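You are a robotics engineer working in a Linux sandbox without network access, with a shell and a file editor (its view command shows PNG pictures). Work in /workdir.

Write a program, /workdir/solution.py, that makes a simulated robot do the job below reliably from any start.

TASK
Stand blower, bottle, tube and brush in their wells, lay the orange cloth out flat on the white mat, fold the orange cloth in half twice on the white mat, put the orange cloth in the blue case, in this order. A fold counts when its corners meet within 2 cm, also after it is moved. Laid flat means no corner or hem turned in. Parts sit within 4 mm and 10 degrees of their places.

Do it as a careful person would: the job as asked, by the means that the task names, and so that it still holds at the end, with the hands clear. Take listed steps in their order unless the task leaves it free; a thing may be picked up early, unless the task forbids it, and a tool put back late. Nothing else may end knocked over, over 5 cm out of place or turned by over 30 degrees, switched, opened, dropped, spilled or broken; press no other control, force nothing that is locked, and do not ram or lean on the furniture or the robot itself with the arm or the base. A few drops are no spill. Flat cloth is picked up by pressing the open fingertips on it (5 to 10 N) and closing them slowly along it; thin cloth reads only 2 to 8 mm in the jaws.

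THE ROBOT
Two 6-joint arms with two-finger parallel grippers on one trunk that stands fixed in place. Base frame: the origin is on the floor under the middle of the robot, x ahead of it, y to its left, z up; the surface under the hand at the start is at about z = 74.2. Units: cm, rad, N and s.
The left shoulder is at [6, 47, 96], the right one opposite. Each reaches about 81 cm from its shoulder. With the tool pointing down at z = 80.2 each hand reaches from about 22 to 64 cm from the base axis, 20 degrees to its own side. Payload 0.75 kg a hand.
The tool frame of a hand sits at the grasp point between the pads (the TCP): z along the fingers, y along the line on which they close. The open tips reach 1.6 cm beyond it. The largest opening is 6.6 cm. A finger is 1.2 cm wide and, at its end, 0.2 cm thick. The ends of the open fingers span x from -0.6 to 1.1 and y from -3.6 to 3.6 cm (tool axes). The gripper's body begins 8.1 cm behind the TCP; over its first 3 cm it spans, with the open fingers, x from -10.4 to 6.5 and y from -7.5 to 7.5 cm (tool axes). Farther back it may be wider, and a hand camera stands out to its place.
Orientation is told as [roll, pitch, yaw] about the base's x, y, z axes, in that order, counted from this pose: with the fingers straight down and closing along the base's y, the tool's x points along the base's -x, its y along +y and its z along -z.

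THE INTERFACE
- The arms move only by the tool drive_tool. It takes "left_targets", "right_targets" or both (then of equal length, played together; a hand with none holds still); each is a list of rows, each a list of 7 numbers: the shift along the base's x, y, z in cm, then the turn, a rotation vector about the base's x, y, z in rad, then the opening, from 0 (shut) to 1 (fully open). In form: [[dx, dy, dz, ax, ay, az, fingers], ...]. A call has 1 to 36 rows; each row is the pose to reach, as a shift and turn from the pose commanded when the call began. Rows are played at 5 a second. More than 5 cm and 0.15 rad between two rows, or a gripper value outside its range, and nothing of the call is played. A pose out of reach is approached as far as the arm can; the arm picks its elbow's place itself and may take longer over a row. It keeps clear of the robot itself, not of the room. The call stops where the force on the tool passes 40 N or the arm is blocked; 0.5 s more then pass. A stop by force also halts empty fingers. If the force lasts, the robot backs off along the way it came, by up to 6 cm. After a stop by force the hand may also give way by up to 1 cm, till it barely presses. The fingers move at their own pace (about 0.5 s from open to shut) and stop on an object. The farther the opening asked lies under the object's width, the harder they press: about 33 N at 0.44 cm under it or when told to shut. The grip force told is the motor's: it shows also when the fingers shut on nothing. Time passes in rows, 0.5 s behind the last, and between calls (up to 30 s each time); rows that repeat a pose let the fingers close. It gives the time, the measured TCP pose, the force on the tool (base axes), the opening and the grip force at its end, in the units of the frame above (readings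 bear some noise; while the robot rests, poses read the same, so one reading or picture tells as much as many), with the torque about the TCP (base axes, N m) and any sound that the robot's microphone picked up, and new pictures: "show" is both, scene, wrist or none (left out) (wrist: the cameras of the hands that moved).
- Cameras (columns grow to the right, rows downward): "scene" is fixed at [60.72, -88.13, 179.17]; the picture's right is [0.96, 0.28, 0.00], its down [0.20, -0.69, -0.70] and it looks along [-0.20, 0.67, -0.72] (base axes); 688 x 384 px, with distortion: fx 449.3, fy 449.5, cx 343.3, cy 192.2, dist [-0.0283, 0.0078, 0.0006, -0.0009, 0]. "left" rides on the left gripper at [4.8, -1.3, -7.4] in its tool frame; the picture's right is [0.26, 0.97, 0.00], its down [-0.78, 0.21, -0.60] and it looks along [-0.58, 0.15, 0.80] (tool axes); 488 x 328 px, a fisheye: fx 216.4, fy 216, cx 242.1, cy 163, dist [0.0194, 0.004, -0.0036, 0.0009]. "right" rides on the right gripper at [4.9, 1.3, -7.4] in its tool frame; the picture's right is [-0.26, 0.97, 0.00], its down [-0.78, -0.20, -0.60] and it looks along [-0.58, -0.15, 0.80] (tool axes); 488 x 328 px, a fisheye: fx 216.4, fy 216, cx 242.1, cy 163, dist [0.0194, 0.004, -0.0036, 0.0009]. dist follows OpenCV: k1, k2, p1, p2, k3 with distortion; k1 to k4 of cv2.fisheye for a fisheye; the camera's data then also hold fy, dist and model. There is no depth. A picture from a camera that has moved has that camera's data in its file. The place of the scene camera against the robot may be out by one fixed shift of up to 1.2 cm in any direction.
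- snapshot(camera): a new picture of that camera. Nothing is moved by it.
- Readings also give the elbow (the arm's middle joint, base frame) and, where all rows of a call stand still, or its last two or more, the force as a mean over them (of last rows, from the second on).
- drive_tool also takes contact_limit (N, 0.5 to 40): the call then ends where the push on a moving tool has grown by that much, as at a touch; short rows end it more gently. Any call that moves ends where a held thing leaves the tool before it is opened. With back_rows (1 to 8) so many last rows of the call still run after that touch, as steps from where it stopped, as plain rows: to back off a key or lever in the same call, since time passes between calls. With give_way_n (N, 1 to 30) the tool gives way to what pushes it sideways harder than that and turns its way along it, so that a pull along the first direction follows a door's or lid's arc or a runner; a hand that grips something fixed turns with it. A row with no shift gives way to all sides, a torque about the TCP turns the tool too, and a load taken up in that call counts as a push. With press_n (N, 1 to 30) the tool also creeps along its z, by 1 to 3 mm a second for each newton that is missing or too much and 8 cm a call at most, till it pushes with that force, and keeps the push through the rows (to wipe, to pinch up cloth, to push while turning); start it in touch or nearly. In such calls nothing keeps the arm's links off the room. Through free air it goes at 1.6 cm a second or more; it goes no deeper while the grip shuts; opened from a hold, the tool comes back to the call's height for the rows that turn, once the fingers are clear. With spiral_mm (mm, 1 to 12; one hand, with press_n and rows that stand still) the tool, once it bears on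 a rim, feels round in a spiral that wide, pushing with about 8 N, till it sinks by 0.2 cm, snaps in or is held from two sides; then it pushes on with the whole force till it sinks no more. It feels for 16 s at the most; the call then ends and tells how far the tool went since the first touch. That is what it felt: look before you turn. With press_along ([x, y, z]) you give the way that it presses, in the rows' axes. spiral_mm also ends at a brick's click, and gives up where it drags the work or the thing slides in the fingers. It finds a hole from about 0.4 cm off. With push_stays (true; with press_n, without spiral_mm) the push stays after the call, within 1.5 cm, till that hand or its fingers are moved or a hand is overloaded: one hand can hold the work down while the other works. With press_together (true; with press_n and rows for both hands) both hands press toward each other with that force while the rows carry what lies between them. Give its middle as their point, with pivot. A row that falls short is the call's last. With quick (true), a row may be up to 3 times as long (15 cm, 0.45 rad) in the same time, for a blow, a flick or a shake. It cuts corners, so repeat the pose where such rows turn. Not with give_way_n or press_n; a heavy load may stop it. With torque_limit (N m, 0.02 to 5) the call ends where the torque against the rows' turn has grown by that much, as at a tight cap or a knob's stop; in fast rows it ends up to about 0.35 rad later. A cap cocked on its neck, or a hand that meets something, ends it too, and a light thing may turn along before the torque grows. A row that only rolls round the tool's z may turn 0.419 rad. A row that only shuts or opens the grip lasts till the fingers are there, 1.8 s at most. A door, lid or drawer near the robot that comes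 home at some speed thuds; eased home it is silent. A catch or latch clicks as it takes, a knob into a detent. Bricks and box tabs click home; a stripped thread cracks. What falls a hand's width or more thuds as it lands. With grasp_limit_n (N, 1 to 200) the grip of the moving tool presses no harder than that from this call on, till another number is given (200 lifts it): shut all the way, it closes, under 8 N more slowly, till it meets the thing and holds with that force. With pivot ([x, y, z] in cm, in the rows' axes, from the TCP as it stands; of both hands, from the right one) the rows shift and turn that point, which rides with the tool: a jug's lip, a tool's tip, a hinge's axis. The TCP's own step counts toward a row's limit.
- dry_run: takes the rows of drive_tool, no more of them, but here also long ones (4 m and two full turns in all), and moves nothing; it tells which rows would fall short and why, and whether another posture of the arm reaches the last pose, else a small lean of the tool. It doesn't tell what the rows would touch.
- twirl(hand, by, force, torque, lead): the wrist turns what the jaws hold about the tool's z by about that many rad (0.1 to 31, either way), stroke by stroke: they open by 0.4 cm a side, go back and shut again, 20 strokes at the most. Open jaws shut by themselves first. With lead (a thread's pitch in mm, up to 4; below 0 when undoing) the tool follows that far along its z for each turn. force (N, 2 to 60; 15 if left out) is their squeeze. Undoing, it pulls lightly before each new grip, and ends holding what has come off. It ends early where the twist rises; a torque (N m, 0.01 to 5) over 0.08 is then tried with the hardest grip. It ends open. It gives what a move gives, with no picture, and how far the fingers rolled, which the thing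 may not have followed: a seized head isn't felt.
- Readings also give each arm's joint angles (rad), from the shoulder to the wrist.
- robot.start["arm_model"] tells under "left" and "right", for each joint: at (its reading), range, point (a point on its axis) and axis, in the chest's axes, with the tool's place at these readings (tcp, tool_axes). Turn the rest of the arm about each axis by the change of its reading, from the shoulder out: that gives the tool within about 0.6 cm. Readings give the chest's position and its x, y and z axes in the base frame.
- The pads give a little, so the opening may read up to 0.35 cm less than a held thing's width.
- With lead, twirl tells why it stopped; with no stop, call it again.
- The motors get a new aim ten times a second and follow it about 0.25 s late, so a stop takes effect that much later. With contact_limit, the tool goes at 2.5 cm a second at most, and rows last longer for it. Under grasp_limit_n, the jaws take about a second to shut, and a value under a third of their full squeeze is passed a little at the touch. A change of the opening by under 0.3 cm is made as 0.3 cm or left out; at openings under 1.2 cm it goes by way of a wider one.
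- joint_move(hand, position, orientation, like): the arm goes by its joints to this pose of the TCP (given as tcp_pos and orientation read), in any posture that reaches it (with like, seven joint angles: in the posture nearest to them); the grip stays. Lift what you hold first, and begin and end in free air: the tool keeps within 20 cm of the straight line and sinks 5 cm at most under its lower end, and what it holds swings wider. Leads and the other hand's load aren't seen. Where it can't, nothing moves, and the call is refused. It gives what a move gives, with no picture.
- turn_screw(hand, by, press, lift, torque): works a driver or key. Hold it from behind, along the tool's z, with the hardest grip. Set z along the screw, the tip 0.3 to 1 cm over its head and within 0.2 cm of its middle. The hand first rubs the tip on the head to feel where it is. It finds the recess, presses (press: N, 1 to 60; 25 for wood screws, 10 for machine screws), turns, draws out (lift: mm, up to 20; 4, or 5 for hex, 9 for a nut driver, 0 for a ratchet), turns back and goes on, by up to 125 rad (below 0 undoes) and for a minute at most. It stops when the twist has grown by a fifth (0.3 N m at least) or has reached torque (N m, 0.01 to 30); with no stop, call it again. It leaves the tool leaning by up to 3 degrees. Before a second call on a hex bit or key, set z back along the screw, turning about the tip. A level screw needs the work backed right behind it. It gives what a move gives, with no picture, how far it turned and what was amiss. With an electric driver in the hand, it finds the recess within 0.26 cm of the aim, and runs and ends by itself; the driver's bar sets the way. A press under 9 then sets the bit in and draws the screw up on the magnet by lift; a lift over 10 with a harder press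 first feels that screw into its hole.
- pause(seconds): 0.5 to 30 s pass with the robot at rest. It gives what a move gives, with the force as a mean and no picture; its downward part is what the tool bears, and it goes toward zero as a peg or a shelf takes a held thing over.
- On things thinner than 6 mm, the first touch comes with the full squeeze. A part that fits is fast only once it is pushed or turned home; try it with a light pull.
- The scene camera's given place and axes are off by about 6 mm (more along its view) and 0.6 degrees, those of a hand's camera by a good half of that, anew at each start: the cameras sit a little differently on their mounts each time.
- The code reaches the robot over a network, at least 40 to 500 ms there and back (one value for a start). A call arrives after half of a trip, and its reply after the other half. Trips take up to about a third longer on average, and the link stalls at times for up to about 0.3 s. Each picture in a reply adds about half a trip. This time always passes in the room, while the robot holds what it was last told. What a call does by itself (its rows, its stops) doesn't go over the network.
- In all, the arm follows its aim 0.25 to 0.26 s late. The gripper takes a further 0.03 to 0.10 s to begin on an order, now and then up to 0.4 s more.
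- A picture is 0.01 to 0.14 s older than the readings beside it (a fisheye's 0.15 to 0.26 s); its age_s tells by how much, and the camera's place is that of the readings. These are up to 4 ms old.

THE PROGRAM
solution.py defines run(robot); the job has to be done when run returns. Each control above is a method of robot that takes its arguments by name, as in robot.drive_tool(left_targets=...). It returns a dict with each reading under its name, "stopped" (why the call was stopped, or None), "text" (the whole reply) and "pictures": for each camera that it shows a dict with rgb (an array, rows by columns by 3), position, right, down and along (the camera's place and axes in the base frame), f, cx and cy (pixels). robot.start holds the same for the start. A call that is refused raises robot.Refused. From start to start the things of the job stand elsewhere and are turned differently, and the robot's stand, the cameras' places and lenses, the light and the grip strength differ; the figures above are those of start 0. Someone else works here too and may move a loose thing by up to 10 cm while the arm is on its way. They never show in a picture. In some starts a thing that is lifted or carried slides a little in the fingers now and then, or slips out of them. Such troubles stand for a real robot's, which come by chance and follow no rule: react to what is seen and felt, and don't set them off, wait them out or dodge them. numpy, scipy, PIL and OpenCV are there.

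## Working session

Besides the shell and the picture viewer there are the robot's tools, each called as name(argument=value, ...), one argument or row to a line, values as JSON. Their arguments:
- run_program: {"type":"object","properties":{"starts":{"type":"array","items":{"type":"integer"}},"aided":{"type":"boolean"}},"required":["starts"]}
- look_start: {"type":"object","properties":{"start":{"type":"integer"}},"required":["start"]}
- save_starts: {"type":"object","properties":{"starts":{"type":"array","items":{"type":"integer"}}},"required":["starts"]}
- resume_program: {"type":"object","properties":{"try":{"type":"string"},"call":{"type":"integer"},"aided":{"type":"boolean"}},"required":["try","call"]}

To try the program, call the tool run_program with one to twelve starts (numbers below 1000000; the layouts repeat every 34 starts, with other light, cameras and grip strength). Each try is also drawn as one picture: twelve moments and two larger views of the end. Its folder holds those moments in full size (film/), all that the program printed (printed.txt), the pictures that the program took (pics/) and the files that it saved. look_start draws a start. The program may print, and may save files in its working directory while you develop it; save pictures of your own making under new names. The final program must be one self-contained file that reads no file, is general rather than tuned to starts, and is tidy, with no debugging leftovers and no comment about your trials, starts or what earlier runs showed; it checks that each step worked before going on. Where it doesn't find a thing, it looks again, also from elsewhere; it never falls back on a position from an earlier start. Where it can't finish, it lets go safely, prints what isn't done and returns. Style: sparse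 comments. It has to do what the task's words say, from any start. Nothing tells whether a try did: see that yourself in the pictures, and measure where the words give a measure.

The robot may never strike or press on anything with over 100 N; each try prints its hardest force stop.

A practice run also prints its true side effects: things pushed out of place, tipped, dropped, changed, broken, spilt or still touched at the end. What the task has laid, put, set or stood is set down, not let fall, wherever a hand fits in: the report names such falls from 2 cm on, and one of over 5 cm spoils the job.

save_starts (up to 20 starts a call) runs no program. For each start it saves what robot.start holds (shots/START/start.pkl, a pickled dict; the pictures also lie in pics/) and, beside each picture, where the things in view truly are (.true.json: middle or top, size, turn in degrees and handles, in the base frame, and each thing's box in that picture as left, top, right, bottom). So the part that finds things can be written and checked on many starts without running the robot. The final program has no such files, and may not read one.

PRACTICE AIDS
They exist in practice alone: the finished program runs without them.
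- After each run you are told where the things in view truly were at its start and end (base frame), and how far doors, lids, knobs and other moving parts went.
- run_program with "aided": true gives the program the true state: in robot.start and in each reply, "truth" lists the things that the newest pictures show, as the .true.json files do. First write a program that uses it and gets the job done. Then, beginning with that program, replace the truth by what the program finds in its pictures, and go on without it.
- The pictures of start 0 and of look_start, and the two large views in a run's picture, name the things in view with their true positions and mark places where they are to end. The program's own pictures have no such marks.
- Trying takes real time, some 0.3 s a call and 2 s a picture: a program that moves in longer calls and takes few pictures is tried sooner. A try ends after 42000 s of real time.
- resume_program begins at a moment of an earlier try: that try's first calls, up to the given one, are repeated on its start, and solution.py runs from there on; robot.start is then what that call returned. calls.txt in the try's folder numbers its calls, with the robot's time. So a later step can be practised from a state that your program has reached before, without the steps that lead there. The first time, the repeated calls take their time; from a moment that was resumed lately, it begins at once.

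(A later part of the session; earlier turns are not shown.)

View /workdir/v/a.png

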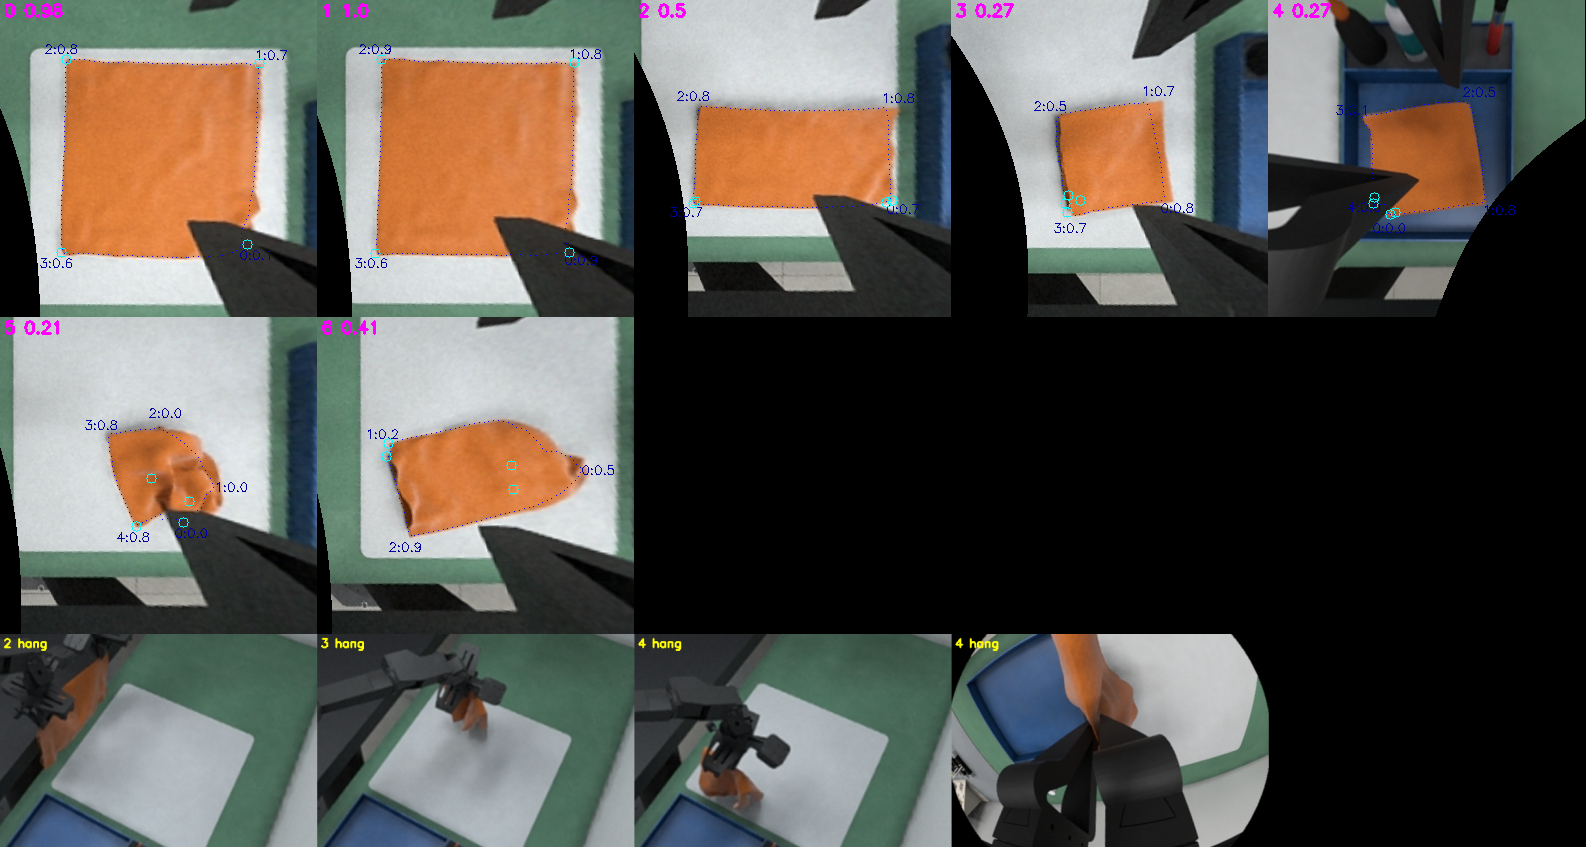

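```bash
cd /workdir; tail -n 30 e19.py e20.py e21.py e22.py e23.py; for r in 036 037 038 039 040 041 042; do echo == $r; grep -v "^  down" runs/${r}_start3/log.txt | cut -c1-230 | tail -14; done; cat src_bak3/g_fold.py 2>/dev/null | head -70
```

```text
==> e19.py <==
def run(robot):
    lay_exp(robot,[(1,'top',(0,4.5),2),(-1,'top',(0,4.5),2),(1,'side',(4.5,0),2),(-1,'side',(4.5,0),2)])

==> e20.py <==
def run(robot):
    e=Exp(robot,'/workdir/runs/029_start3/packed')
    def body(c):
        c.cloth_at=c.mat.point(2,0)
        c.first_fold(seen(c)); c.second_fold(seen(c)); seen(c,27)
    record(e.c,robot,body)

==> e21.py <==
def run(robot):
    e=Exp(robot,'/workdir/runs/029_start3/packed')
    def body(c):
        c.cloth_at=c.mat.point(2,0); o=seen(c); m=o.quad().mean(0); H=np.pi/2
        for y,w,F,rows in ((0,4.5,14,6),(-8,4.5,5,6),(8,4.5,9,18),(-4,4.5,22,6),(4,6.4,9,8)):
            trial(c,c.left,m+[0,y+2,0],-H,w,F,rows)
        seen(c)
    record(e.c,robot,body)

==> e22.py <==
def fold2(c,o,w,press,single=False,rows=6):
    near_right, far_right, far_left, near_left = o.quad()
    near, far = (near_left + near_right) / 2, (far_left + far_right) / 2
    along = unit(far - near)
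    grips = {c.left: Grip(far - 2 * along, bearing(along) + np.pi / 2, w), c.right: Grip(near + 3 * along, bearing(along) - np.pi / 2, w, lean=0.58 * along)}
    assert all(c.can_take(arm, grip) for arm, grip in grips.items())
    middle = np.mean([grip.point for grip in grips.values()], 0)
    c.fold(grips, middle - 10 * c.mat.R[:, 1], -c.mat.R[:, 1], 19, 21, press=press, squeeze=200)
def run(robot):
    e=Exp(robot,'/workdir/runs/029_start3/packed')
    def body(c):
        c.cloth_at=c.mat.point(2,0); o=seen(c)
        fold2(c,o,6.5,8); seen(c,27)
    record(e.c,robot,body)

==> e23.py <==
def run(robot):
    e=Exp(robot,'/workdir/runs/029_start3/packed')
    def body(c):
        c.cloth_at=c.mat.point(2,0); o=seen(c); q=o.quad(); H=np.pi/2; L,R=c.arms
        near,far=(q[0]+q[3])/2,(q[1]+q[2])/2
        g=Grip(far-[2,0,0],H,5.5); assert c.can_take(L,g)
        eye=R.hand(near+[-1.5,0,4.5],H,np.array([.45,0,0]))
        c.pinch({L:g},8,200); c.go(R,(eye[0]+[-3,-5,6],eye[1]),eye,grip=1.0); snap(c,'0',R,L)
        for h in (3,6,9,12):
            c.draw({L:[(g.point+h*UP,H)]},step=1); log(h,ct(c),L.opening); snap(c,str(h),R)
    record(e.c,robot,body)
== 036
SEEN 0 646.0 area 842 True (0.98, 75.7) 0:0.05*3 1:0.78*0 2:0.81*1 3:0.65*2
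   sides [29.27 29.53 29.5  28.22] [1.63 0.66 0.01 0.65] 0.85 pairs [29.41 29.21 28.23 27.57 41.52 39.32] own [[60.5, -9.4, 74.5], [61.1, 20.0, 74.8], [31.9, 20.7, 74.8], [33.0, -7.5, 74.3]] open 0.98 top 75.7
  pinched [(0.25, 17.6), (0.23, 17.6)] 656.6 own [[58.9, -9.5, 74.4], [59.4, 20.2, 74.7], [33.5, 20.8, 74.8], [34.3, -7.7, 74.3]] open 0.89 top 76.6
  hang own [[29.1, -9.7, 78.2], [28.6, 19.3, 77.7], [27.2, 19.4, 77.9], [28.8, -8.8, 79.9]] open 0.11 top 93.1 2.58 [0.25, 0.23]
SEEN 1 674.9 area 425 True (0.5, 75.8) 0:0.79*0 1:0.68 2:0.61 3:0.75*1
   sides [14.29 28.94 14.87 29.79] [0.97 0.13 0.23 0.75] 0.77 pairs [29.8   0.65 28.74  1.5  29.91 28.63] own [[36.5, -9.9, 74.3], [36.1, 19.9, 74.3], [35.7, 20.0, 74.8], [37.3, -8.7, 74.7]] open 0.5 top 75.8
gap 1.68 [(7.3750335696526435), (1.5122255118819226)] [([ 0.12,  0.  , -0.99]), ([ 0.56,  0.  , -0.83])]
  pinched [(0.2, 32.7), (0.2, 33.3)] 694.0 own [[35.5, -8.1, 74.3], [37.3, 19.7, 74.3], [36.2, 18.2, 75.0], [36.1, -6.3, 74.6]] open 0.46 top 76.4
  hang own [[51.8, 10.8, 74.3], [47.9, 17.5, 74.3], [34.7, 17.9, 79.5], [38.1, 16.4, 78.9]] open 0.13 top 93.1 6.86 [0.2, 0.2]
SEEN 2 714.1 area 279 True (0.35, 79.3) 0:0.66 1:0.02 2:0.75 3:0.60*2
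   sides [14.97 19.64 23.17 12.99] [ 0.4   0.51  2.77 -0.23] 1.54 pairs [ 6.09 19.1   3.46 14.41 16.93 17.29] own [[52.3, 8.0, 74.3], [53.3, 13.2, 77.3], [35.4, 7.1, 74.6], [38.2, 5.1, 75.0]] open 0.35 top 79.3
== 037
SEEN 0 676.6 area 424 True (0.5, 75.8) 0:0.84*0 1:0.75 2:0.80 3:0.67*1
   sides [14.29 29.03 14.87 29.72] [1.04 0.18 0.23 0.76] 0.77 pairs [29.8   0.65 28.74  1.5  29.91 28.63] own [[36.5, -9.9, 74.3], [36.1, 19.9, 74.3], [35.7, 20.0, 74.8], [37.3, -8.7, 74.7]] open 0.5 top 75.8
FAILED 676.6 Traceback (most recent call last):
  File "solution.py", line 2019, in record
    try: body(c)
         ~~~~^^^
  File "solution.py", line 2102, in body
    trial(c,c.right,m+[0,y,0],H,w,F,rows)
    ~~~~~^^^^^^^^^^^^^^^^^^^^^^^^^^^^^^^^
  File "solution.py", line 2085, in trial
    g=Grip(point,closing,w,drift,lean); assert c.can_take(arm,g)
                                               ~~~~~~~~~~^^^^^^^
AssertionError

== 038
SEEN 0 676.6 area 425 True (0.5, 75.8) 0:0.77*0 1:0.71 2:0.77 3:0.71*1
   sides [14.29 29.02 14.87 29.74] [1.07 0.14 0.25 0.75] 0.79 pairs [29.8   0.65 28.74  1.5  29.91 28.63] own [[36.5, -9.9, 74.3], [36.1, 19.9, 74.3], [35.7, 20.0, 74.8], [37.3, -8.7, 74.7]] open 0.5 top 75.8
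STOP 12 stopped in row 2 (left hand): the held thing left the tool; the commanded pose is now the measured one
TRIAL  w 4.5 F 14 rows 6 z 74.33 f 17.1 open 2.98 0.23 0.23 stopped in row 2 (left hand): the held thing left the tool; the commanded pose is now the measured one dt 7.5 moved [-1.4  0.9  2.8 -1.4]
TRIAL  w 4.5 F 5 rows 6 z 74.58 f 7.6 open 0.17 0.17 0.17 None dt 3.2 moved [ 0.2  0.5  0.7 -0.9]
STOP 37 stopped in row 16 (left hand): the held thing left the tool; the commanded pose is now the measured one
TRIAL  w 4.5 F 9 rows 18 z 74.39 f 12.7 open 0.47 0.2 0.2 stopped in row 16 (left hand): the held thing left the tool; the commanded pose is now the measured one dt 7.1 moved [0.  0.2 0.3 0. ]
TRIAL  w 4.5 F 22 rows 6 z 74.48 f 19.9 open 0.23 0.23 0.23 None dt 7.4 moved [ 0.   0.  -0.2  0. ]
TRIAL  w 6.4 F 9 rows 8 z 74.37 f 10.7 open 0.93 0.93 0.8 None dt 5.1 moved [-1.3  1.9  2.2 -1.2]
SEEN 1 803.3 area 403 True (0.48, 76.0) 0:0.82*0 1:0.76 2:0.87 3:0.02*1 4:0.00*2
   sides [14.59 27.13 14.69 28.44] [0.14 0.35 0.22 1.94] 0.55 pairs [28.95  3.65 25.2   1.79 25.95 28.09] own [[33.6, -5.3, 74.3], [37.4, 23.4, 74.3], [35.1, 20.6, 74.7], [35.2, -4.6, 74.7]] open 0.48 top 76.0
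== 039
SEEN 0 676.6 area 425 True (0.5, 75.8) 0:0.77*0 1:0.71 2:0.77 3:0.71*1
   sides [14.29 29.03 14.87 29.74] [1.07 0.14 0.25 0.75] 0.79 pairs [29.8   0.65 28.74  1.5  29.91 28.63] own [[36.5, -9.9, 74.3], [36.1, 19.9, 74.3], [35.7, 20.0, 74.8], [37.3, -8.7, 74.7]] open 0.5 top 75.8
  closing None [0.42, 0.97]
  pinched [(0.42, 11.6), (0.97, 32.9)] 703.7 own [[36.3, -7.3, 74.3], [38.5, 18.4, 74.3], [38.2, 18.5, 74.9], [37.2, -5.8, 74.7]] open 0.41 top 77.1
  hang own [[41.7, 16.7, 77.3], [41.7, 18.1, 77.5], [37.2, 18.0, 79.3], [39.5, 15.5, 80.3]] open 0.11 top 94.7 6.72 [0.35, 0.93]
SEEN 1 724.0 area 235 True (0.29, 77.6) 0:0.70 1:0.14 2:0.08 3:0.08*1 4:0.73*2
   sides [14.97 14.29 16.52 17.15] [0.5  0.95 1.6  3.  ] 2.2 pairs [1.03 6.06 3.62 5.7  6.36 5.8 ] own [[43.3, 7.6, 75.4], [42.9, 7.9, 74.5], [37.3, 5.6, 74.7], [39.8, 3.1, 75.5]] open 0.29 top 77.6
== 040
SEEN 0 676.6 area 425 True (0.5, 75.8) 0:0.77*0 1:0.71 2:0.77 3:0.71*1
   sides [14.29 29.02 14.87 29.74] [1.07 0.14 0.25 0.75] 0.79 pairs [29.8   0.65 28.74  1.5  29.91 28.63] own [[36.5, -9.9, 74.3], [36.1, 19.9, 74.3], [35.7, 20.0, 74.8], [37.3, -8.7, 74.7]] open 0.5 top 75.8
  closing None [0.33]
  pinched [(0.33, 32.9)] 695.2 own [[39.7, -9.9, 74.3], [38.0, 19.0, 74.3], [37.8, 18.6, 75.4], [40.5, -8.4, 74.7]] open 0.43 top 77.1
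3 own [[40.1, -9.8, 74.3], [38.1, 19.1, 74.3], [37.7, 18.8, 74.9], [40.9, -8.2, 74.8]] open 0.42 top 79.0 0.3
6 own [[41.0, -8.6, 74.3], [39.0, 17.9, 74.3], [38.6, 17.6, 74.9], [41.5, -6.7, 74.7]] open 0.37 top 82.4 0.3
9 own [[41.8, -6.2, 74.3], [40.2, 15.4, 74.3], [39.8, 15.1, 74.9], [42.3, -4.3, 74.6]] open 0.29 top 85.4 0.3
12 own [[43.2, -3.1, 74.3], [41.8, 12.1, 74.3], [41.2, 13.2, 74.6], [42.9, -0.4, 74.5]] open 0.19 top 88.3 0.3
== 041
SEEN 0 676.6 area 425 True (0.5, 75.8) 0:0.77*0 1:0.71 2:0.77 3:0.71*1
   sides [14.29 29.03 14.87 29.74] [1.07 0.14 0.25 0.75] 0.79 pairs [29.8   0.65 28.74  1.5  29.91 28.63] own [[36.5, -9.9, 74.3], [36.1, 19.9, 74.3], [35.7, 20.0, 74.8], [37.3, -8.7, 74.7]] open 0.5 top 75.8
  closing None [0.4]
  pinched [(0.4, 5.4)] 699.0 own [[35.9, -7.3, 74.3], [35.6, 16.4, 74.3], [35.2, 16.2, 75.0], [36.9, -6.0, 74.7]] open 0.4 top 79.0
own [[36.5, 16.9, 77.0], [35.8, 17.9, 78.5], [34.6, 20.4, 79.1], [37.0, 17.3, 79.0]] open 0.08 top 92.9 0.38
own [[36.8, 11.6, 74.4], [35.9, 11.1, 74.3], [35.5, 11.2, 74.7], [38.0, 8.6, 74.9]] open 0.23 top 79.5 0.4
SEEN 1 719.7 area 229 True (0.28, 76.2) 0:0.01 1:0.76 2:0.85 3:0.79 4:0.00*0
   sides [14.92 14.63 16.09 15.78] [0.4  0.17 0.41 2.36] 1.38 pairs [2.83 1.77 3.66 3.2  4.18 2.83] own [[36.9, 11.6, 74.4], [35.4, 9.2, 74.3], [34.5, 8.4, 75.6], [38.1, 8.7, 75.0]] open 0.28 top 76.2
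== 042
   sides [15.17 13.65 15.49 14.9 ] [0.27 0.01 0.53 1.63] 0.41 pairs [1.98 1.2  3.35 3.14 2.77 2.98] own [[36.9, 11.3, 74.4], [35.5, 9.9, 74.3], [34.9, 9.6, 75.3], [38.0, 8.4, 74.9]] open 0.27 top 76.5
  case [ 36.72 -27.96  -0.  ] 0.55
  case [ 36.72 -27.96  -0.  ] 0.55
  case [ 36.68 -27.85  -0.01] 0.5
  case [ 36.68 -27.85  -0.01] 0.52
  case [ 36.66 -27.99  -0.01] 0.8
lean [ 0.08 -0.   -1.  ]
  closing None [0.68]
  pinched [(0.68, 12.5)] 746.5 own [[37.0, 11.1, 74.4], [35.7, 9.6, 74.4], [35.1, 9.2, 75.4], [38.2, 8.2, 75.0]] open 0.23 top 77.1
hang own [[29.4, -11.2, 77.6], [29.6, -10.5, 78.9], [29.3, -8.1, 79.5], [31.5, -11.6, 79.5]] open 0.07 top 91.8 0.47
wall own [[28.9, -18.6, 74.5], [29.0, -19.8, 74.6], [28.7, -19.7, 75.1], [30.8, -21.1, 74.7]] open 0.16 top 83.7 0.47
down own [[29.7, -22.6, 74.5], [29.6, -23.8, 74.7], [29.3, -23.7, 75.5], [31.2, -25.3, 74.7]] open 0.23 top 78.6 0.45
free own [[29.7, -22.6, 74.5], [29.6, -23.8, 74.7], [29.3, -23.8, 75.6], [31.2, -25.3, 74.7]] open 0.26 top 76.9
[1.22 0.95 2.58 3.1  1.68 2.19] own [[29.7, -22.6, 74.5], [29.6, -23.8, 74.7], [29.3, -23.8, 75.6], [31.2, -25.3, 74.7]] open 0.26 top 76.9


# ---------------------------------------------------------------- folding the cloth and putting it away

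class Folder(Spreader):
    """A fold is made by hanging the cloth from its middle line and laying it down, which lines the halves up by itself."""

    def fold(self, grips, end, way, height, travel, **pressure):
        """Both hands hang the cloth and draw it along way until the middle between them is at end."""
        self.pinch(grips, **pressure)
        first, line = (self.left.tip + self.right.tip) / 2, self.left.tip - self.right.tip
        turn = wrap(bearing(way) + np.pi / 2 - bearing(line), np.pi)
        leans = {arm: grip.lean for arm, grip in grips.items()}

        def along(*places, **options):
            self.draw({arm: [(at_height(point, MAT_Z + z) + arm.side * 0.49 * rot(UP * share * turn) @ (line * [1, 1, 0]), grip.closing + share * turn)
                             for point, z, share in places] for arm, grip in grips.items()}, leans=leans, **options)

        along((first, height, 0), (end - travel * way, height, 1), step=1.5, rest=4)
        log("  hang", ct(self), hands_gap(self.left.pose, self.right.pose), [a.opening for a in grips]); snap(self, "hang")  #D
        self.cloth_at = end - 5 * way
        along(*[(end - share * travel * way, z, 1) for share, z in ((0.92, 14.5), (0.7, 11.5), (0.2, 4), (0, 1.1))], step=1.5)
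        log("  down", ct(self), hands_gap(self.left.pose, self.right.pose)); snap(self, "down", self.right)  #D
        self.release(dict.fromkeys(grips, 4 * way), leans)

    def first_fold(self, outline):
        near_right, far_right, far_left, near_left = outline.quad()
        middles = (near_left + far_left) / 2, (near_right + far_right) / 2
        across = unit(middles[0] - middles[1])
        grips = {arm: Grip(middle - 2 * arm.side * across, bearing(across) - arm.side * np.pi / 2, 4.0) for arm, middle in zip(self.arms, middles)}
        if not all(self.can_take(arm, grip) for arm, grip in grips.items()):
            raise OutOfReach("the cloth's sides are out of reach")
        x, y = self.mat.local([49.0, 5.5])
        self.fold(grips, self.mat.point(np.clip(x, -5, 16), np.clip(y, -3.5, 3.5)), self.mat.R[:, 0], 17, 20)

    def second_fold(self, outline):
        near_right, far_right, far_left, near_left = outline.quad()
        near, far = (near_left + near_right) / 2, (far_left + far_right) / 2
        along = unit(far - near)
        grips = {self.left: Grip(far - INSET[0] * along, bearing(along) + np.pi / 2, 4.5),
                 self.right: Grip(near + INSET[1] * along, bearing(along) - np.pi / 2, 4.5, lean=0.58 * along)}
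        if not all(self.can_take(arm, grip) for arm, grip in grips.items()):
            raise OutOfReach("the cloth's middle is out of reach")
        log("gap", hands_gap(*[g.pose for g in grips.values()]), [self.room(g.pose) for g in grips.values()], [g.pose[1][:, 2] for g in grips.values()])  #D
        middle = np.mean([grip.point for grip in grips.values()], 0)
        self.fold(grips, middle - 10 * self.mat.R[:, 1], -self.mat.R[:, 1], 19, 21, press=8, squeeze=200)
```

```bash
cd /workdir; cat >> dev.py <<'E'
def corners_log(c,tag):
    log(tag,ct(c),'pairs',pairs(c),[a.opening for a in c.arms])
def cc(c):
    t=truth(c,'cloth'); return np.array(t['own_corners'])+getattr(c,'off',0)
E
cat > e27.py <<'E'
def run(robot):
    e=Exp(robot,'/workdir/runs/029_start3/packed')
    def body(c):
        c.cloth_at=c.mat.point(-6,-3); o=seen(c,32); nr,fr,fl,nl=o.quad(); L,R=c.arms
        near,far=(nr+nl)/2,(fr+fl)/2; u=unit(far-near); v=np.cross(UP,u); f=2.5; w=3.8
        G={L:Grip(near+(f-w/2)*u,bearing(u),w,w/2*u,-.32*v),R:Grip(far-(f-w/2)*u,bearing(-u),w,-w/2*u,.32*v)}
        for a,g in G.items(): assert c.can_take(a,g); log(g.pose[1][:,2],c.twist(a,g.point,g.closing))
        log('gap',hands_gap(*[g.pose for g in G.values()]),hands_gap(*[(g.pose[0]+g.drift,g.pose[1]) for g in G.values()]))
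        c.pinch(G,5,200); snap(c,'pinch',L,R)
        first=(L.tip+R.tip)/2; off={a:at_height(a.tip-first,0.) for a in G}; leans={a:g.lean for a,g in G.items()}
        def go(*w,**k): c.draw({a:[(at_height(first+y*v,MAT_Z+z)+off[a],g.closing) for y,z in w] for a,g in G.items()},step=1.5,leans=leans,**k)
        go((0,17),(9,17),rest=4); corners_log(c,'hang'); snap(c,'hang',L,R)
        go((7.4,14),(3,11),(-7,4),(-11,1.1)); corners_log(c,'down'); snap(c,'down',L,R)
        c.release({L:-3.5*u-1.5*v,R:3.5*u-1.5*v},leans); corners_log(c,'free')
        o=seen(c,27); c.park(L); close(c,R,o.centre,'q',(-.7,.7),17)
    record(e.c,robot,body)
E
./build.sh e27.py
```

```text
(no output)
```

resume_program(
  try="045_start3",
  call=405,
  aided=true,
)

```text
start 3: the program ran to its end; ended at 743 s after 33 calls; force stops 0; side effects: none; picture: runs/046_start3/film.png
truly, at the start (base frame, cm): black air blower middle [65.7, 27.0, 79.4], turned -166.0 degrees; white spray bottle middle [56.9, 35.1, 79.1], turned 154.0 degrees; yellow swab tube middle [44.6, 55.5, 78.2], turned 93.0 degrees; red keyboard brush middle [54.5, 29.1, 78.6], turned -87.0 degrees; orange cloth middle [31.4, 35.8, 75.7], its own corners [[27.6, 35.3, 74.1], [34.2, 29.2, 74.1], [34.2, 30.2, 76.7], [34.9, 48.3, 74.2]], 24% lying open; white mat top [43.5, 6.0, 74.2], turned -90.0 degrees; blue case top [37.0, -27.5, 74.4], turned -90.0 degrees; blue case middle [40.2, -27.5, 75.5], turned -90.0 degrees
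truly, at the end (base frame, cm): black air blower middle [51.3, -19.9, 79.8], turned 75.0 degrees; white spray bottle middle [51.5, -26.3, 79.5], turned 95.0 degrees; yellow swab tube middle [51.3, -31.6, 78.6], turned 29.0 degrees; red keyboard brush middle [51.4, -36.6, 79.0], turned -137.0 degrees; orange cloth middle [39.5, -2.2, 75.4], its own corners [[39.7, 1.7, 74.3], [49.9, 7.1, 74.3], [27.7, 3.9, 74.6], [33.6, 3.7, 74.3]], 34% lying open; white mat top [43.5, 6.0, 74.2], turned -90.0 degrees; blue case top [36.8, -27.9, 74.4], turned -90.0 degrees; blue case middle [40.0, -27.9, 75.5], turned -90.0 degrees
```

```bash
cd /workdir; python3 both.py
```

```text
runs/046_start3
SEEN 0 698.9 area 432 True (0.5, 75.7) 0:0.69*0 1:0.83 2:0.75 3:0.86*1
   sides [14.64 28.9  14.89 30.02] [1.07 0.12 0.2  0.56] 0.47 pairs [29.8   0.69 29.4   0.85 30.21 29.  ] own [[29.4, -12.6, 74.3], [29.3, 17.2, 74.3], [28.9, 17.6, 74.7], [29.1, -11.8, 74.3]] open 0.5 top 75.7
[-0.   -0.31 -0.95] -0.48
[ 0.    0.31 -0.95] 0.63
gap 2.96 0.62
  down [-0.05 -0.01 -0.13 74.62  7.5 ] [-0.06 -0.02 -0.02 74.59  7.1 ]
  closing None [(0.82, 18.7), (0.45, 10.6)]
  pinched [(0.82, 18.8), (0.45, 10.9)] 711.9 own [[29.6, -12.3, 74.3], [28.8, 16.4, 74.3], [27.9, 15.6, 74.8], [29.4, -11.6, 74.3]] open 0.45 top 76.2
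hang own [[39.3, 5.4, 74.3], [42.6, 12.8, 74.3], [28.8, 15.0, 79.3], [35.2, 12.4, 75.4]] open 0.17 top 92.6 pairs [ 8.1  14.84  7.93  8.19 15.08  7.49] [0.17, 0.23]
down own [[39.7, 1.7, 74.3], [49.9, 7.3, 74.3], [27.4, 3.9, 74.5], [33.9, 3.8, 75.0]] open 0.32 top 78.1 pairs [11.64 22.76  6.52  6.21 12.5  16.39] [0.17, 0.23]
free own [[39.7, 1.7, 74.3], [49.9, 7.1, 74.3], [27.7, 3.9, 74.6], [33.6, 3.7, 74.3]] open 0.34 top 78.0 pairs [11.54 22.43  5.91  6.42 12.2  16.65] [1.95, 2.02]
SEEN 1 730.7 area 277 True (0.34, 78.0) 0:0.51 1:0.37 2:0.24 3:0.71*1 4:0.77*2
   sides [13.18 18.6  24.48 13.76] [ 0.17 -0.09  1.18  0.24] 0.24 pairs [11.54 22.43  5.91  6.42 12.2  16.65] own [[39.7, 1.7, 74.3], [49.9, 7.1, 74.3], [27.7, 3.9, 74.6], [33.6, 3.7, 74.3]] open 0.34 top 78.0
```

View /workdir/v/a.png

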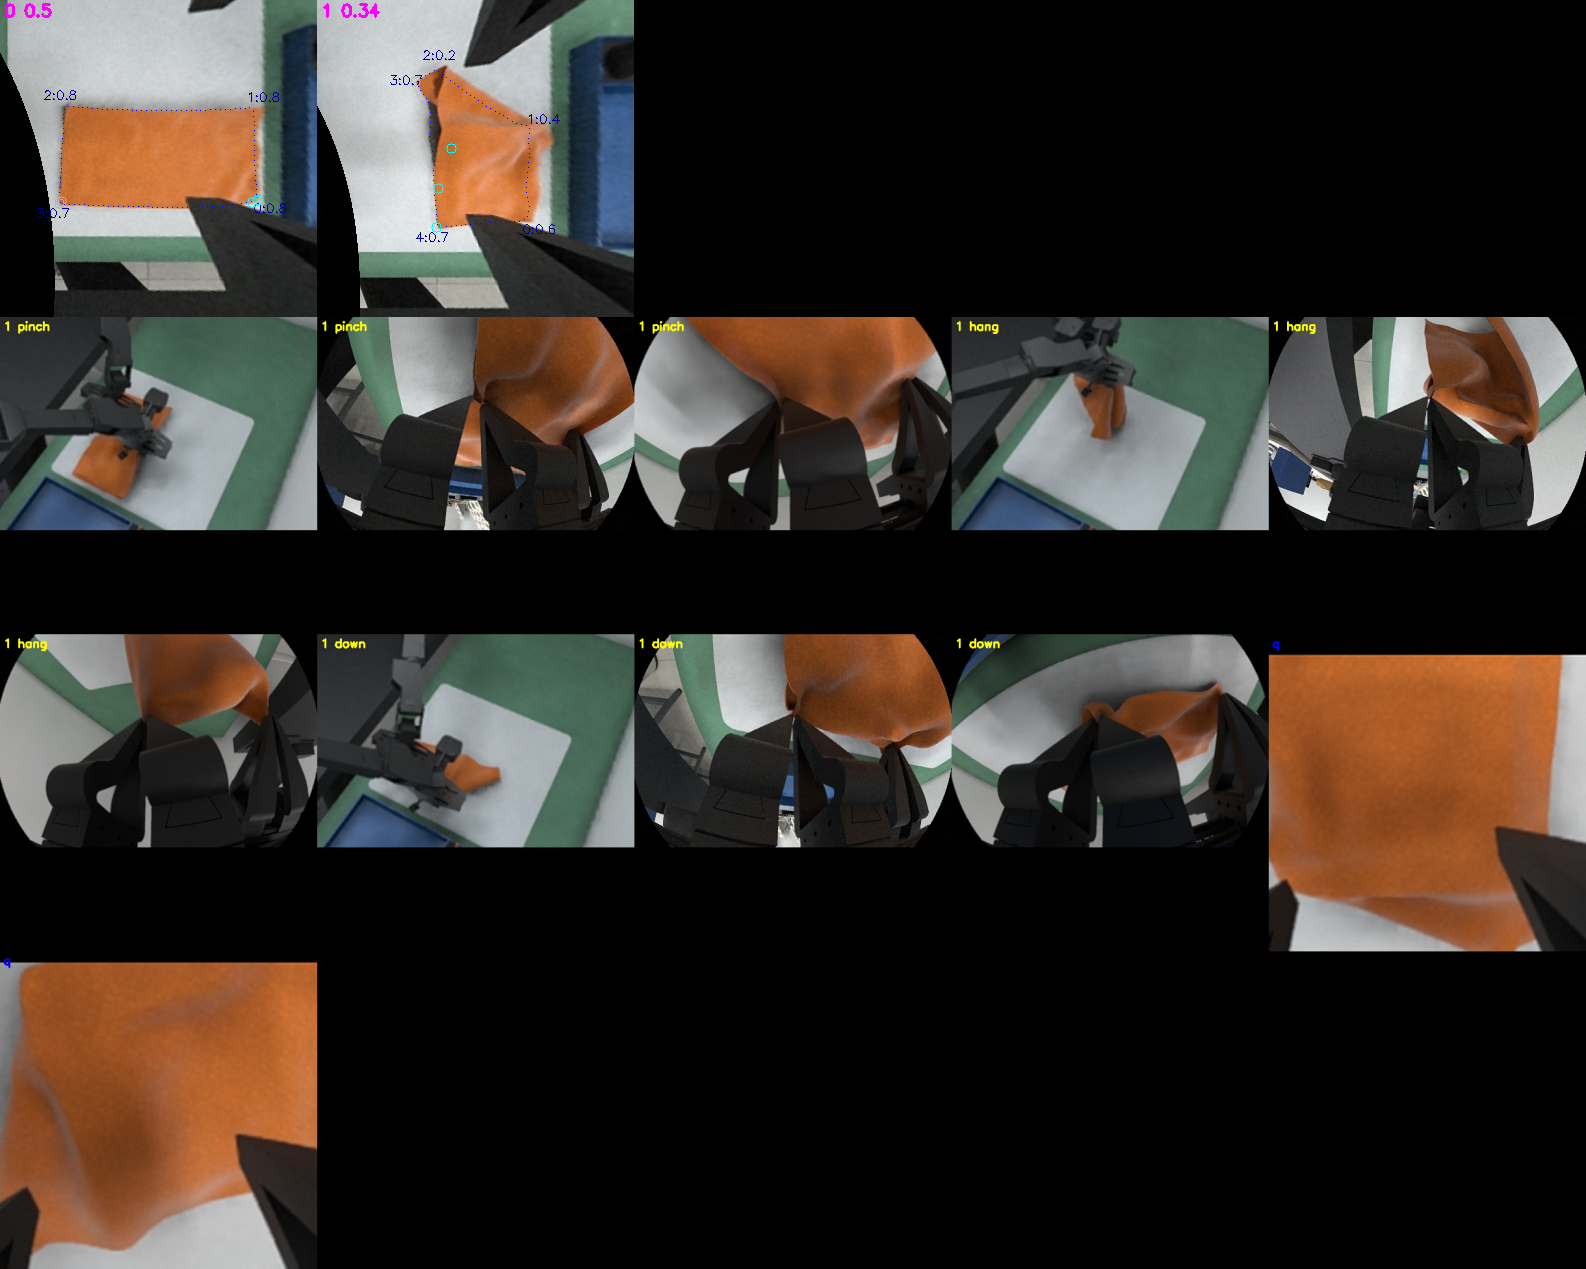

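```bash
cd /workdir; python3 - <<'E'
import re
p='src/f_cloth.py'; s=open(p).read()
s=s.replace('''    def __init__(self, point, closing, width, drift=np.zeros(3), lean=np.zeros(3)):
        self.point, self.closing, self.width, self.drift, self.lean = at_height(point, MAT_Z), closing, width, drift, lean
        self.pose = None
''','''    def __init__(self, point, closing, width, drift=np.zeros(3), lean=np.zeros(3), slope=0.0):
        self.point, self.closing, self.width = at_height(point, MAT_Z), closing, width
        self.drift, self.lean, self.slope = drift, lean, slope
        self.pose = None
''')
s=s.replace('''        tips, axes = {arm: grip.point for arm, grip in grips.items()}, {arm: grip.pose[1] for arm, grip in grips.items()}
''','''        tips = {arm: grip.point + abs(grip.slope) * grip.width / 2 * UP for arm, grip in grips.items()}
        axes = {arm: rot(grip.slope * heading(grip.closing - np.pi / 2)) @ grip.pose[1] for arm, grip in grips.items()}
''')
s=s.replace('''            if all(abs(arm.slope) < 0.014 and norm(miss[arm]) < 0.4 for arm in grips):
                return
            for arm in grips:
''','''            if all(abs(arm.slope - grip.slope) < 0.014 + 0.15 * abs(grip.slope) and norm(miss[arm]) < 0.4 for arm, grip in grips.items()):
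                return
            for arm, grip in grips.items():
''')
s=s.replace("rot(0.8 * arm.slope * np.cross","rot(0.8 * (arm.slope - grip.slope) * np.cross")
open(p,'w').write(s)
E
sed -n 345,378p src/a_core.py
cat >> dev.py <<'E'
def eye(c,arm,p,yaw,dist=9,h=3.5,lean=.75):
    R=attitude(yaw,lean); tip=at_height(p-dist*heading(yaw),MAT_Z+h); pose=(tip-R@TIP,R)
    c.go(arm,(pose[0]+8*UP,R),pose,grip=1.0,step=3)
def edge_trial(c,arm,edge,inward,f,slope,press=5,gap=1.0,lift=7,flip=False,lean=np.zeros(3),squeeze=200):
    w=f+gap; s=-1 if flip else 1
    g=Grip(edge+(f-w/2)*inward,bearing(s*inward),w,w/2*inward,lean,s*slope); assert c.can_take(arm,g)
    o0=cc(c); c.pinch({arm:g},press,squeeze,0.0); o1=cc(c); a=arm.opening; snap(c,f'f{f} s{slope}',arm)
    c.trace({arm:[(arm.tip+lift*UP+.3*lift*inward,g.closing)]},step=1.2,leans={arm:lean}); o2=cc(c)
    log('EDGE',arm.name,'f',f,'slope',slope,'F',press,'open',a,arm.opening,c.reading[arm.name+'_grasp_force'],'\n   z',o2[:,2]-MAT_Z,'moved',(o1-o0)@inward,'from tip',norm(o2-arm.tip),pairs(c)); snap(c,'up',arm)
    c.trace({arm:[(g.point+g.drift+.6*UP,g.closing)]},step=1.2,leans={arm:lean})
    c.release({arm:-(f+1)*inward},{arm:lean}); corners_log(c,'  back')
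E
cat > e28.py <<'E'
def run(robot):
    e=Exp(robot,'/workdir/runs/029_start3/packed')
    def body(c):
        c.cloth_at=c.mat.point(-6,-3); L,R=c.arms
        for f,s in ((3,.1),(2,.2)):
            o=seen(c,32); nr,fr,fl,nl=o.quad(); u=unit(fr+fl-nr-nl); v=np.cross(UP,u)
            edge_trial(c,L,nl+2*u,-v,f,s,flip=True)
            edge_trial(c,R,nr+2*u,v,f+1,s)
        seen(c,32)
    record(e.c,robot,body)
E
./build.sh e28.py
```

```text
    @property
    def pose(self):
        return self.forward(self.q)[:2]

    @property
    def tip(self):
        p, R = self.pose
        return p + R @ TIP

    @property
    def closing(self):
        return bearing(self.pose[1][:, 1])

    @property
    def slope(self):
        return self.pose[1][2, 1]

    @property
    def force(self):
        return np.array(self.rig.reading[self.name + "_contact_force"])

    def forward(self, q, errors=None):
        """TCP, tool axes, and the points and axes of the joints."""
        e = self.errors if errors is None else errors
        R = rot([e[9], e[10], 0])
        t = self.shoulder - R @ self.shoulder + e[6:9]
        points, axes = np.empty((6, 3)), np.empty((6, 3))
        for i in range(6):
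            if i in (2, 3):
                t = t + R @ unit(self.points[i] - self.points[i - 1]) * e[9 + i]
            points[i], axes[i] = R @ self.points[i] + t, R @ self.axes[i]
            R = R @ rot(self.axes[i] * (q[i] + e[i] - self.q0[i]))
            t = points[i] - R @ self.points[i]
        return R @ (self.p0 + self.R0 @ e[19:22]) + t, R @ self.R0, points, axes
```

resume_program(
  try="045_start3",
  call=405,
  aided=true,
)

```text
start 3: the program ran to its end; ended at 806 s after 73 calls; force stops 0; side effects: none; picture: runs/047_start3/film.png
truly, at the start (base frame, cm): black air blower middle [65.7, 27.0, 79.4], turned -166.0 degrees; white spray bottle middle [56.9, 35.1, 79.1], turned 154.0 degrees; yellow swab tube middle [44.6, 55.5, 78.2], turned 93.0 degrees; red keyboard brush middle [54.5, 29.1, 78.6], turned -87.0 degrees; orange cloth middle [31.4, 35.8, 75.7], its own corners [[27.6, 35.3, 74.1], [34.2, 29.2, 74.1], [34.2, 30.2, 76.7], [34.9, 48.3, 74.2]], 24% lying open; white mat top [43.5, 6.0, 74.2], turned -90.0 degrees; blue case top [37.0, -27.5, 74.4], turned -90.0 degrees; blue case middle [40.2, -27.5, 75.5], turned -90.0 degrees
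truly, at the end (base frame, cm): black air blower middle [51.3, -19.9, 79.8], turned 75.0 degrees; white spray bottle middle [51.5, -26.3, 79.5], turned 95.0 degrees; yellow swab tube middle [51.3, -31.6, 78.6], turned 29.0 degrees; red keyboard brush middle [51.4, -36.6, 79.0], turned -137.0 degrees; orange cloth middle [34.5, -0.9, 74.6], its own corners [[28.8, -13.7, 74.3], [27.2, 12.9, 74.3], [27.3, 13.5, 74.4], [28.7, -14.6, 75.1]], 48% lying open; white mat top [43.5, 6.0, 74.2], turned -90.0 degrees; blue case top [36.8, -27.9, 74.4], turned -90.0 degrees; blue case middle [40.0, -27.9, 75.5], turned -90.0 degrees
```

```bash
cd /workdir; python3 both.py
```

```text
runs/047_start3
SEEN 0 698.8 area 434 True (0.5, 75.7) 0:0.68*0 1:0.82 2:0.79 3:0.75*1
   sides [14.61 28.93 14.96 30.09] [1.06 0.08 0.21 0.55] 0.49 pairs [29.8   0.69 29.4   0.85 30.21 29.  ] own [[29.4, -12.6, 74.3], [29.3, 17.2, 74.3], [28.9, 17.6, 74.7], [29.1, -11.8, 74.3]] open 0.5 top 75.7
  down [ 0.04 -0.2  -6.32 74.44 11.9 ]
  closing None [(0.55, 7.4)]
  pinched [(0.55, 7.0)] 715.0 own [[29.1, -12.2, 74.3], [29.1, 15.8, 74.3], [29.2, 15.0, 74.8], [28.9, -11.5, 74.3]] open 0.48 top 77.0
EDGE left f 3 slope 0.1 F 5 open 0.55 0.17 32.8
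   z [0.1 0.1 7.7 0.1] moved [-0.4  1.4  2.6 -0.3] from tip [25.71  8.3   1.48 25.05] [28.8   8.64 25.17  0.73 25.84 28.1 ]
  back own [[29.1, -12.2, 74.3], [29.0, 16.8, 74.3], [28.8, 16.0, 75.2], [28.9, -11.5, 74.3]] open 0.49 top 75.7 pairs [29.    1.22 27.51  0.73 28.22 28.3 ] [1.95, 6.6]
  down [-0.02 -0.13  5.67 74.22  7.6 ]
  closing None [(0.28, 6.4)]
  pinched [(0.28, 7.1)] 738.8 own [[29.8, -9.1, 75.4], [28.2, 15.4, 74.3], [28.0, 14.7, 75.2], [29.2, -8.9, 75.8]] open 0.47 top 76.7
EDGE right f 4 slope 0.1 F 5 open 0.28 0.28 6.4
   z [8.1 0.1 1.  8.5] moved [ 3.11 -1.41 -1.31  2.6 ] from tip [ 1.03 23.27 22.36  1.75] [23.48  1.16 22.44  0.75 22.54 23.39]
  back own [[29.8, -13.7, 74.3], [28.2, 15.4, 74.3], [28.0, 14.7, 75.2], [28.8, -12.9, 75.0]] open 0.5 top 75.9 pairs [29.14  1.16 27.61  1.46 28.47 28.32] [1.95, 1.95]
SEEN 1 752.6 area 421 True (0.5, 75.9) 0:0.05*3 1:0.88 2:0.66 3:0.08*2
   sides [14.72 29.46 14.89 28.25] [0.66 0.72 0.66 0.68] 0.52 pairs [29.14  1.16 27.61  1.46 28.47 28.32] own [[29.8, -13.7, 74.3], [28.2, 15.4, 74.3], [28.0, 14.7, 75.2], [28.8, -12.9, 75.0]] open 0.5 top 75.9
  down [ -0.17   0.03 -11.65  74.53  16.7 ]
  closing None [(0.1, 33.1)]
  pinched [(0.1, 33.2)] 768.8 own [[29.8, -13.6, 74.3], [28.5, 14.4, 74.3], [28.4, 13.0, 74.5], [28.8, -12.9, 75.0]] open 0.49 top 75.9
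EDGE left f 2 slope 0.2 F 5 open 0.1 0.1 33.1
   z [0.1 0.1 6.7 0.8] moved [-0.1   1.01  1.71  0.  ] from tip [26.12  8.12  1.64 25.28] [28.53  7.13 25.79  1.41 26.66 27.81]
  back own [[29.7, -13.6, 74.3], [28.5, 15.6, 74.3], [29.0, 16.3, 74.3], [28.7, -12.8, 75.0]] open 0.5 top 75.9 pairs [29.22  0.86 29.11  1.46 29.91 28.41] [1.98, 6.35]
  down [ 0.08  0.03 11.52 74.39 11.7 ]
  closing None [(1.9, 33.3)]
  pinched [(1.9, 33.0)] 792.4 own [[29.6, -13.5, 74.4], [28.2, 14.9, 74.3], [28.4, 15.5, 74.4], [28.9, -13.5, 75.3]] open 0.5 top 75.7
STOP 65 stopped in row 3 (right hand): the held thing left the tool; the commanded pose is now the measured one
EDGE right f 3 slope 0.2 F 5 open 1.9 0.23 32.8
   z [4.4 0.1 0.2 5.2] moved [ 0.1  -0.69 -0.79 -0.7 ] from tip [ 1.1  24.31 24.88  2.12] [24.63  0.62 25.51  1.02 25.2  24.95]
  back own [[28.8, -13.7, 74.3], [27.2, 12.9, 74.3], [27.3, 13.5, 74.4], [28.7, -14.6, 75.1]] open 0.48 top 76.5 pairs [26.65  0.62 28.14  1.21 27.24 27.55] [1.98, 1.95]
SEEN 2 805.4 area 414 True (0.48, 76.5) 0:0.60*0 1:0.78 2:0.71 3:0.49*1
   sides [14.88 29.99 14.91 27.04] [0.47 1.42 0.73 0.76] 0.66 pairs [26.65  0.62 28.14  1.21 27.24 27.55] own [[28.8, -13.7, 74.3], [27.2, 12.9, 74.3], [27.3, 13.5, 74.4], [28.7, -14.6, 75.1]] open 0.48 top 76.
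```

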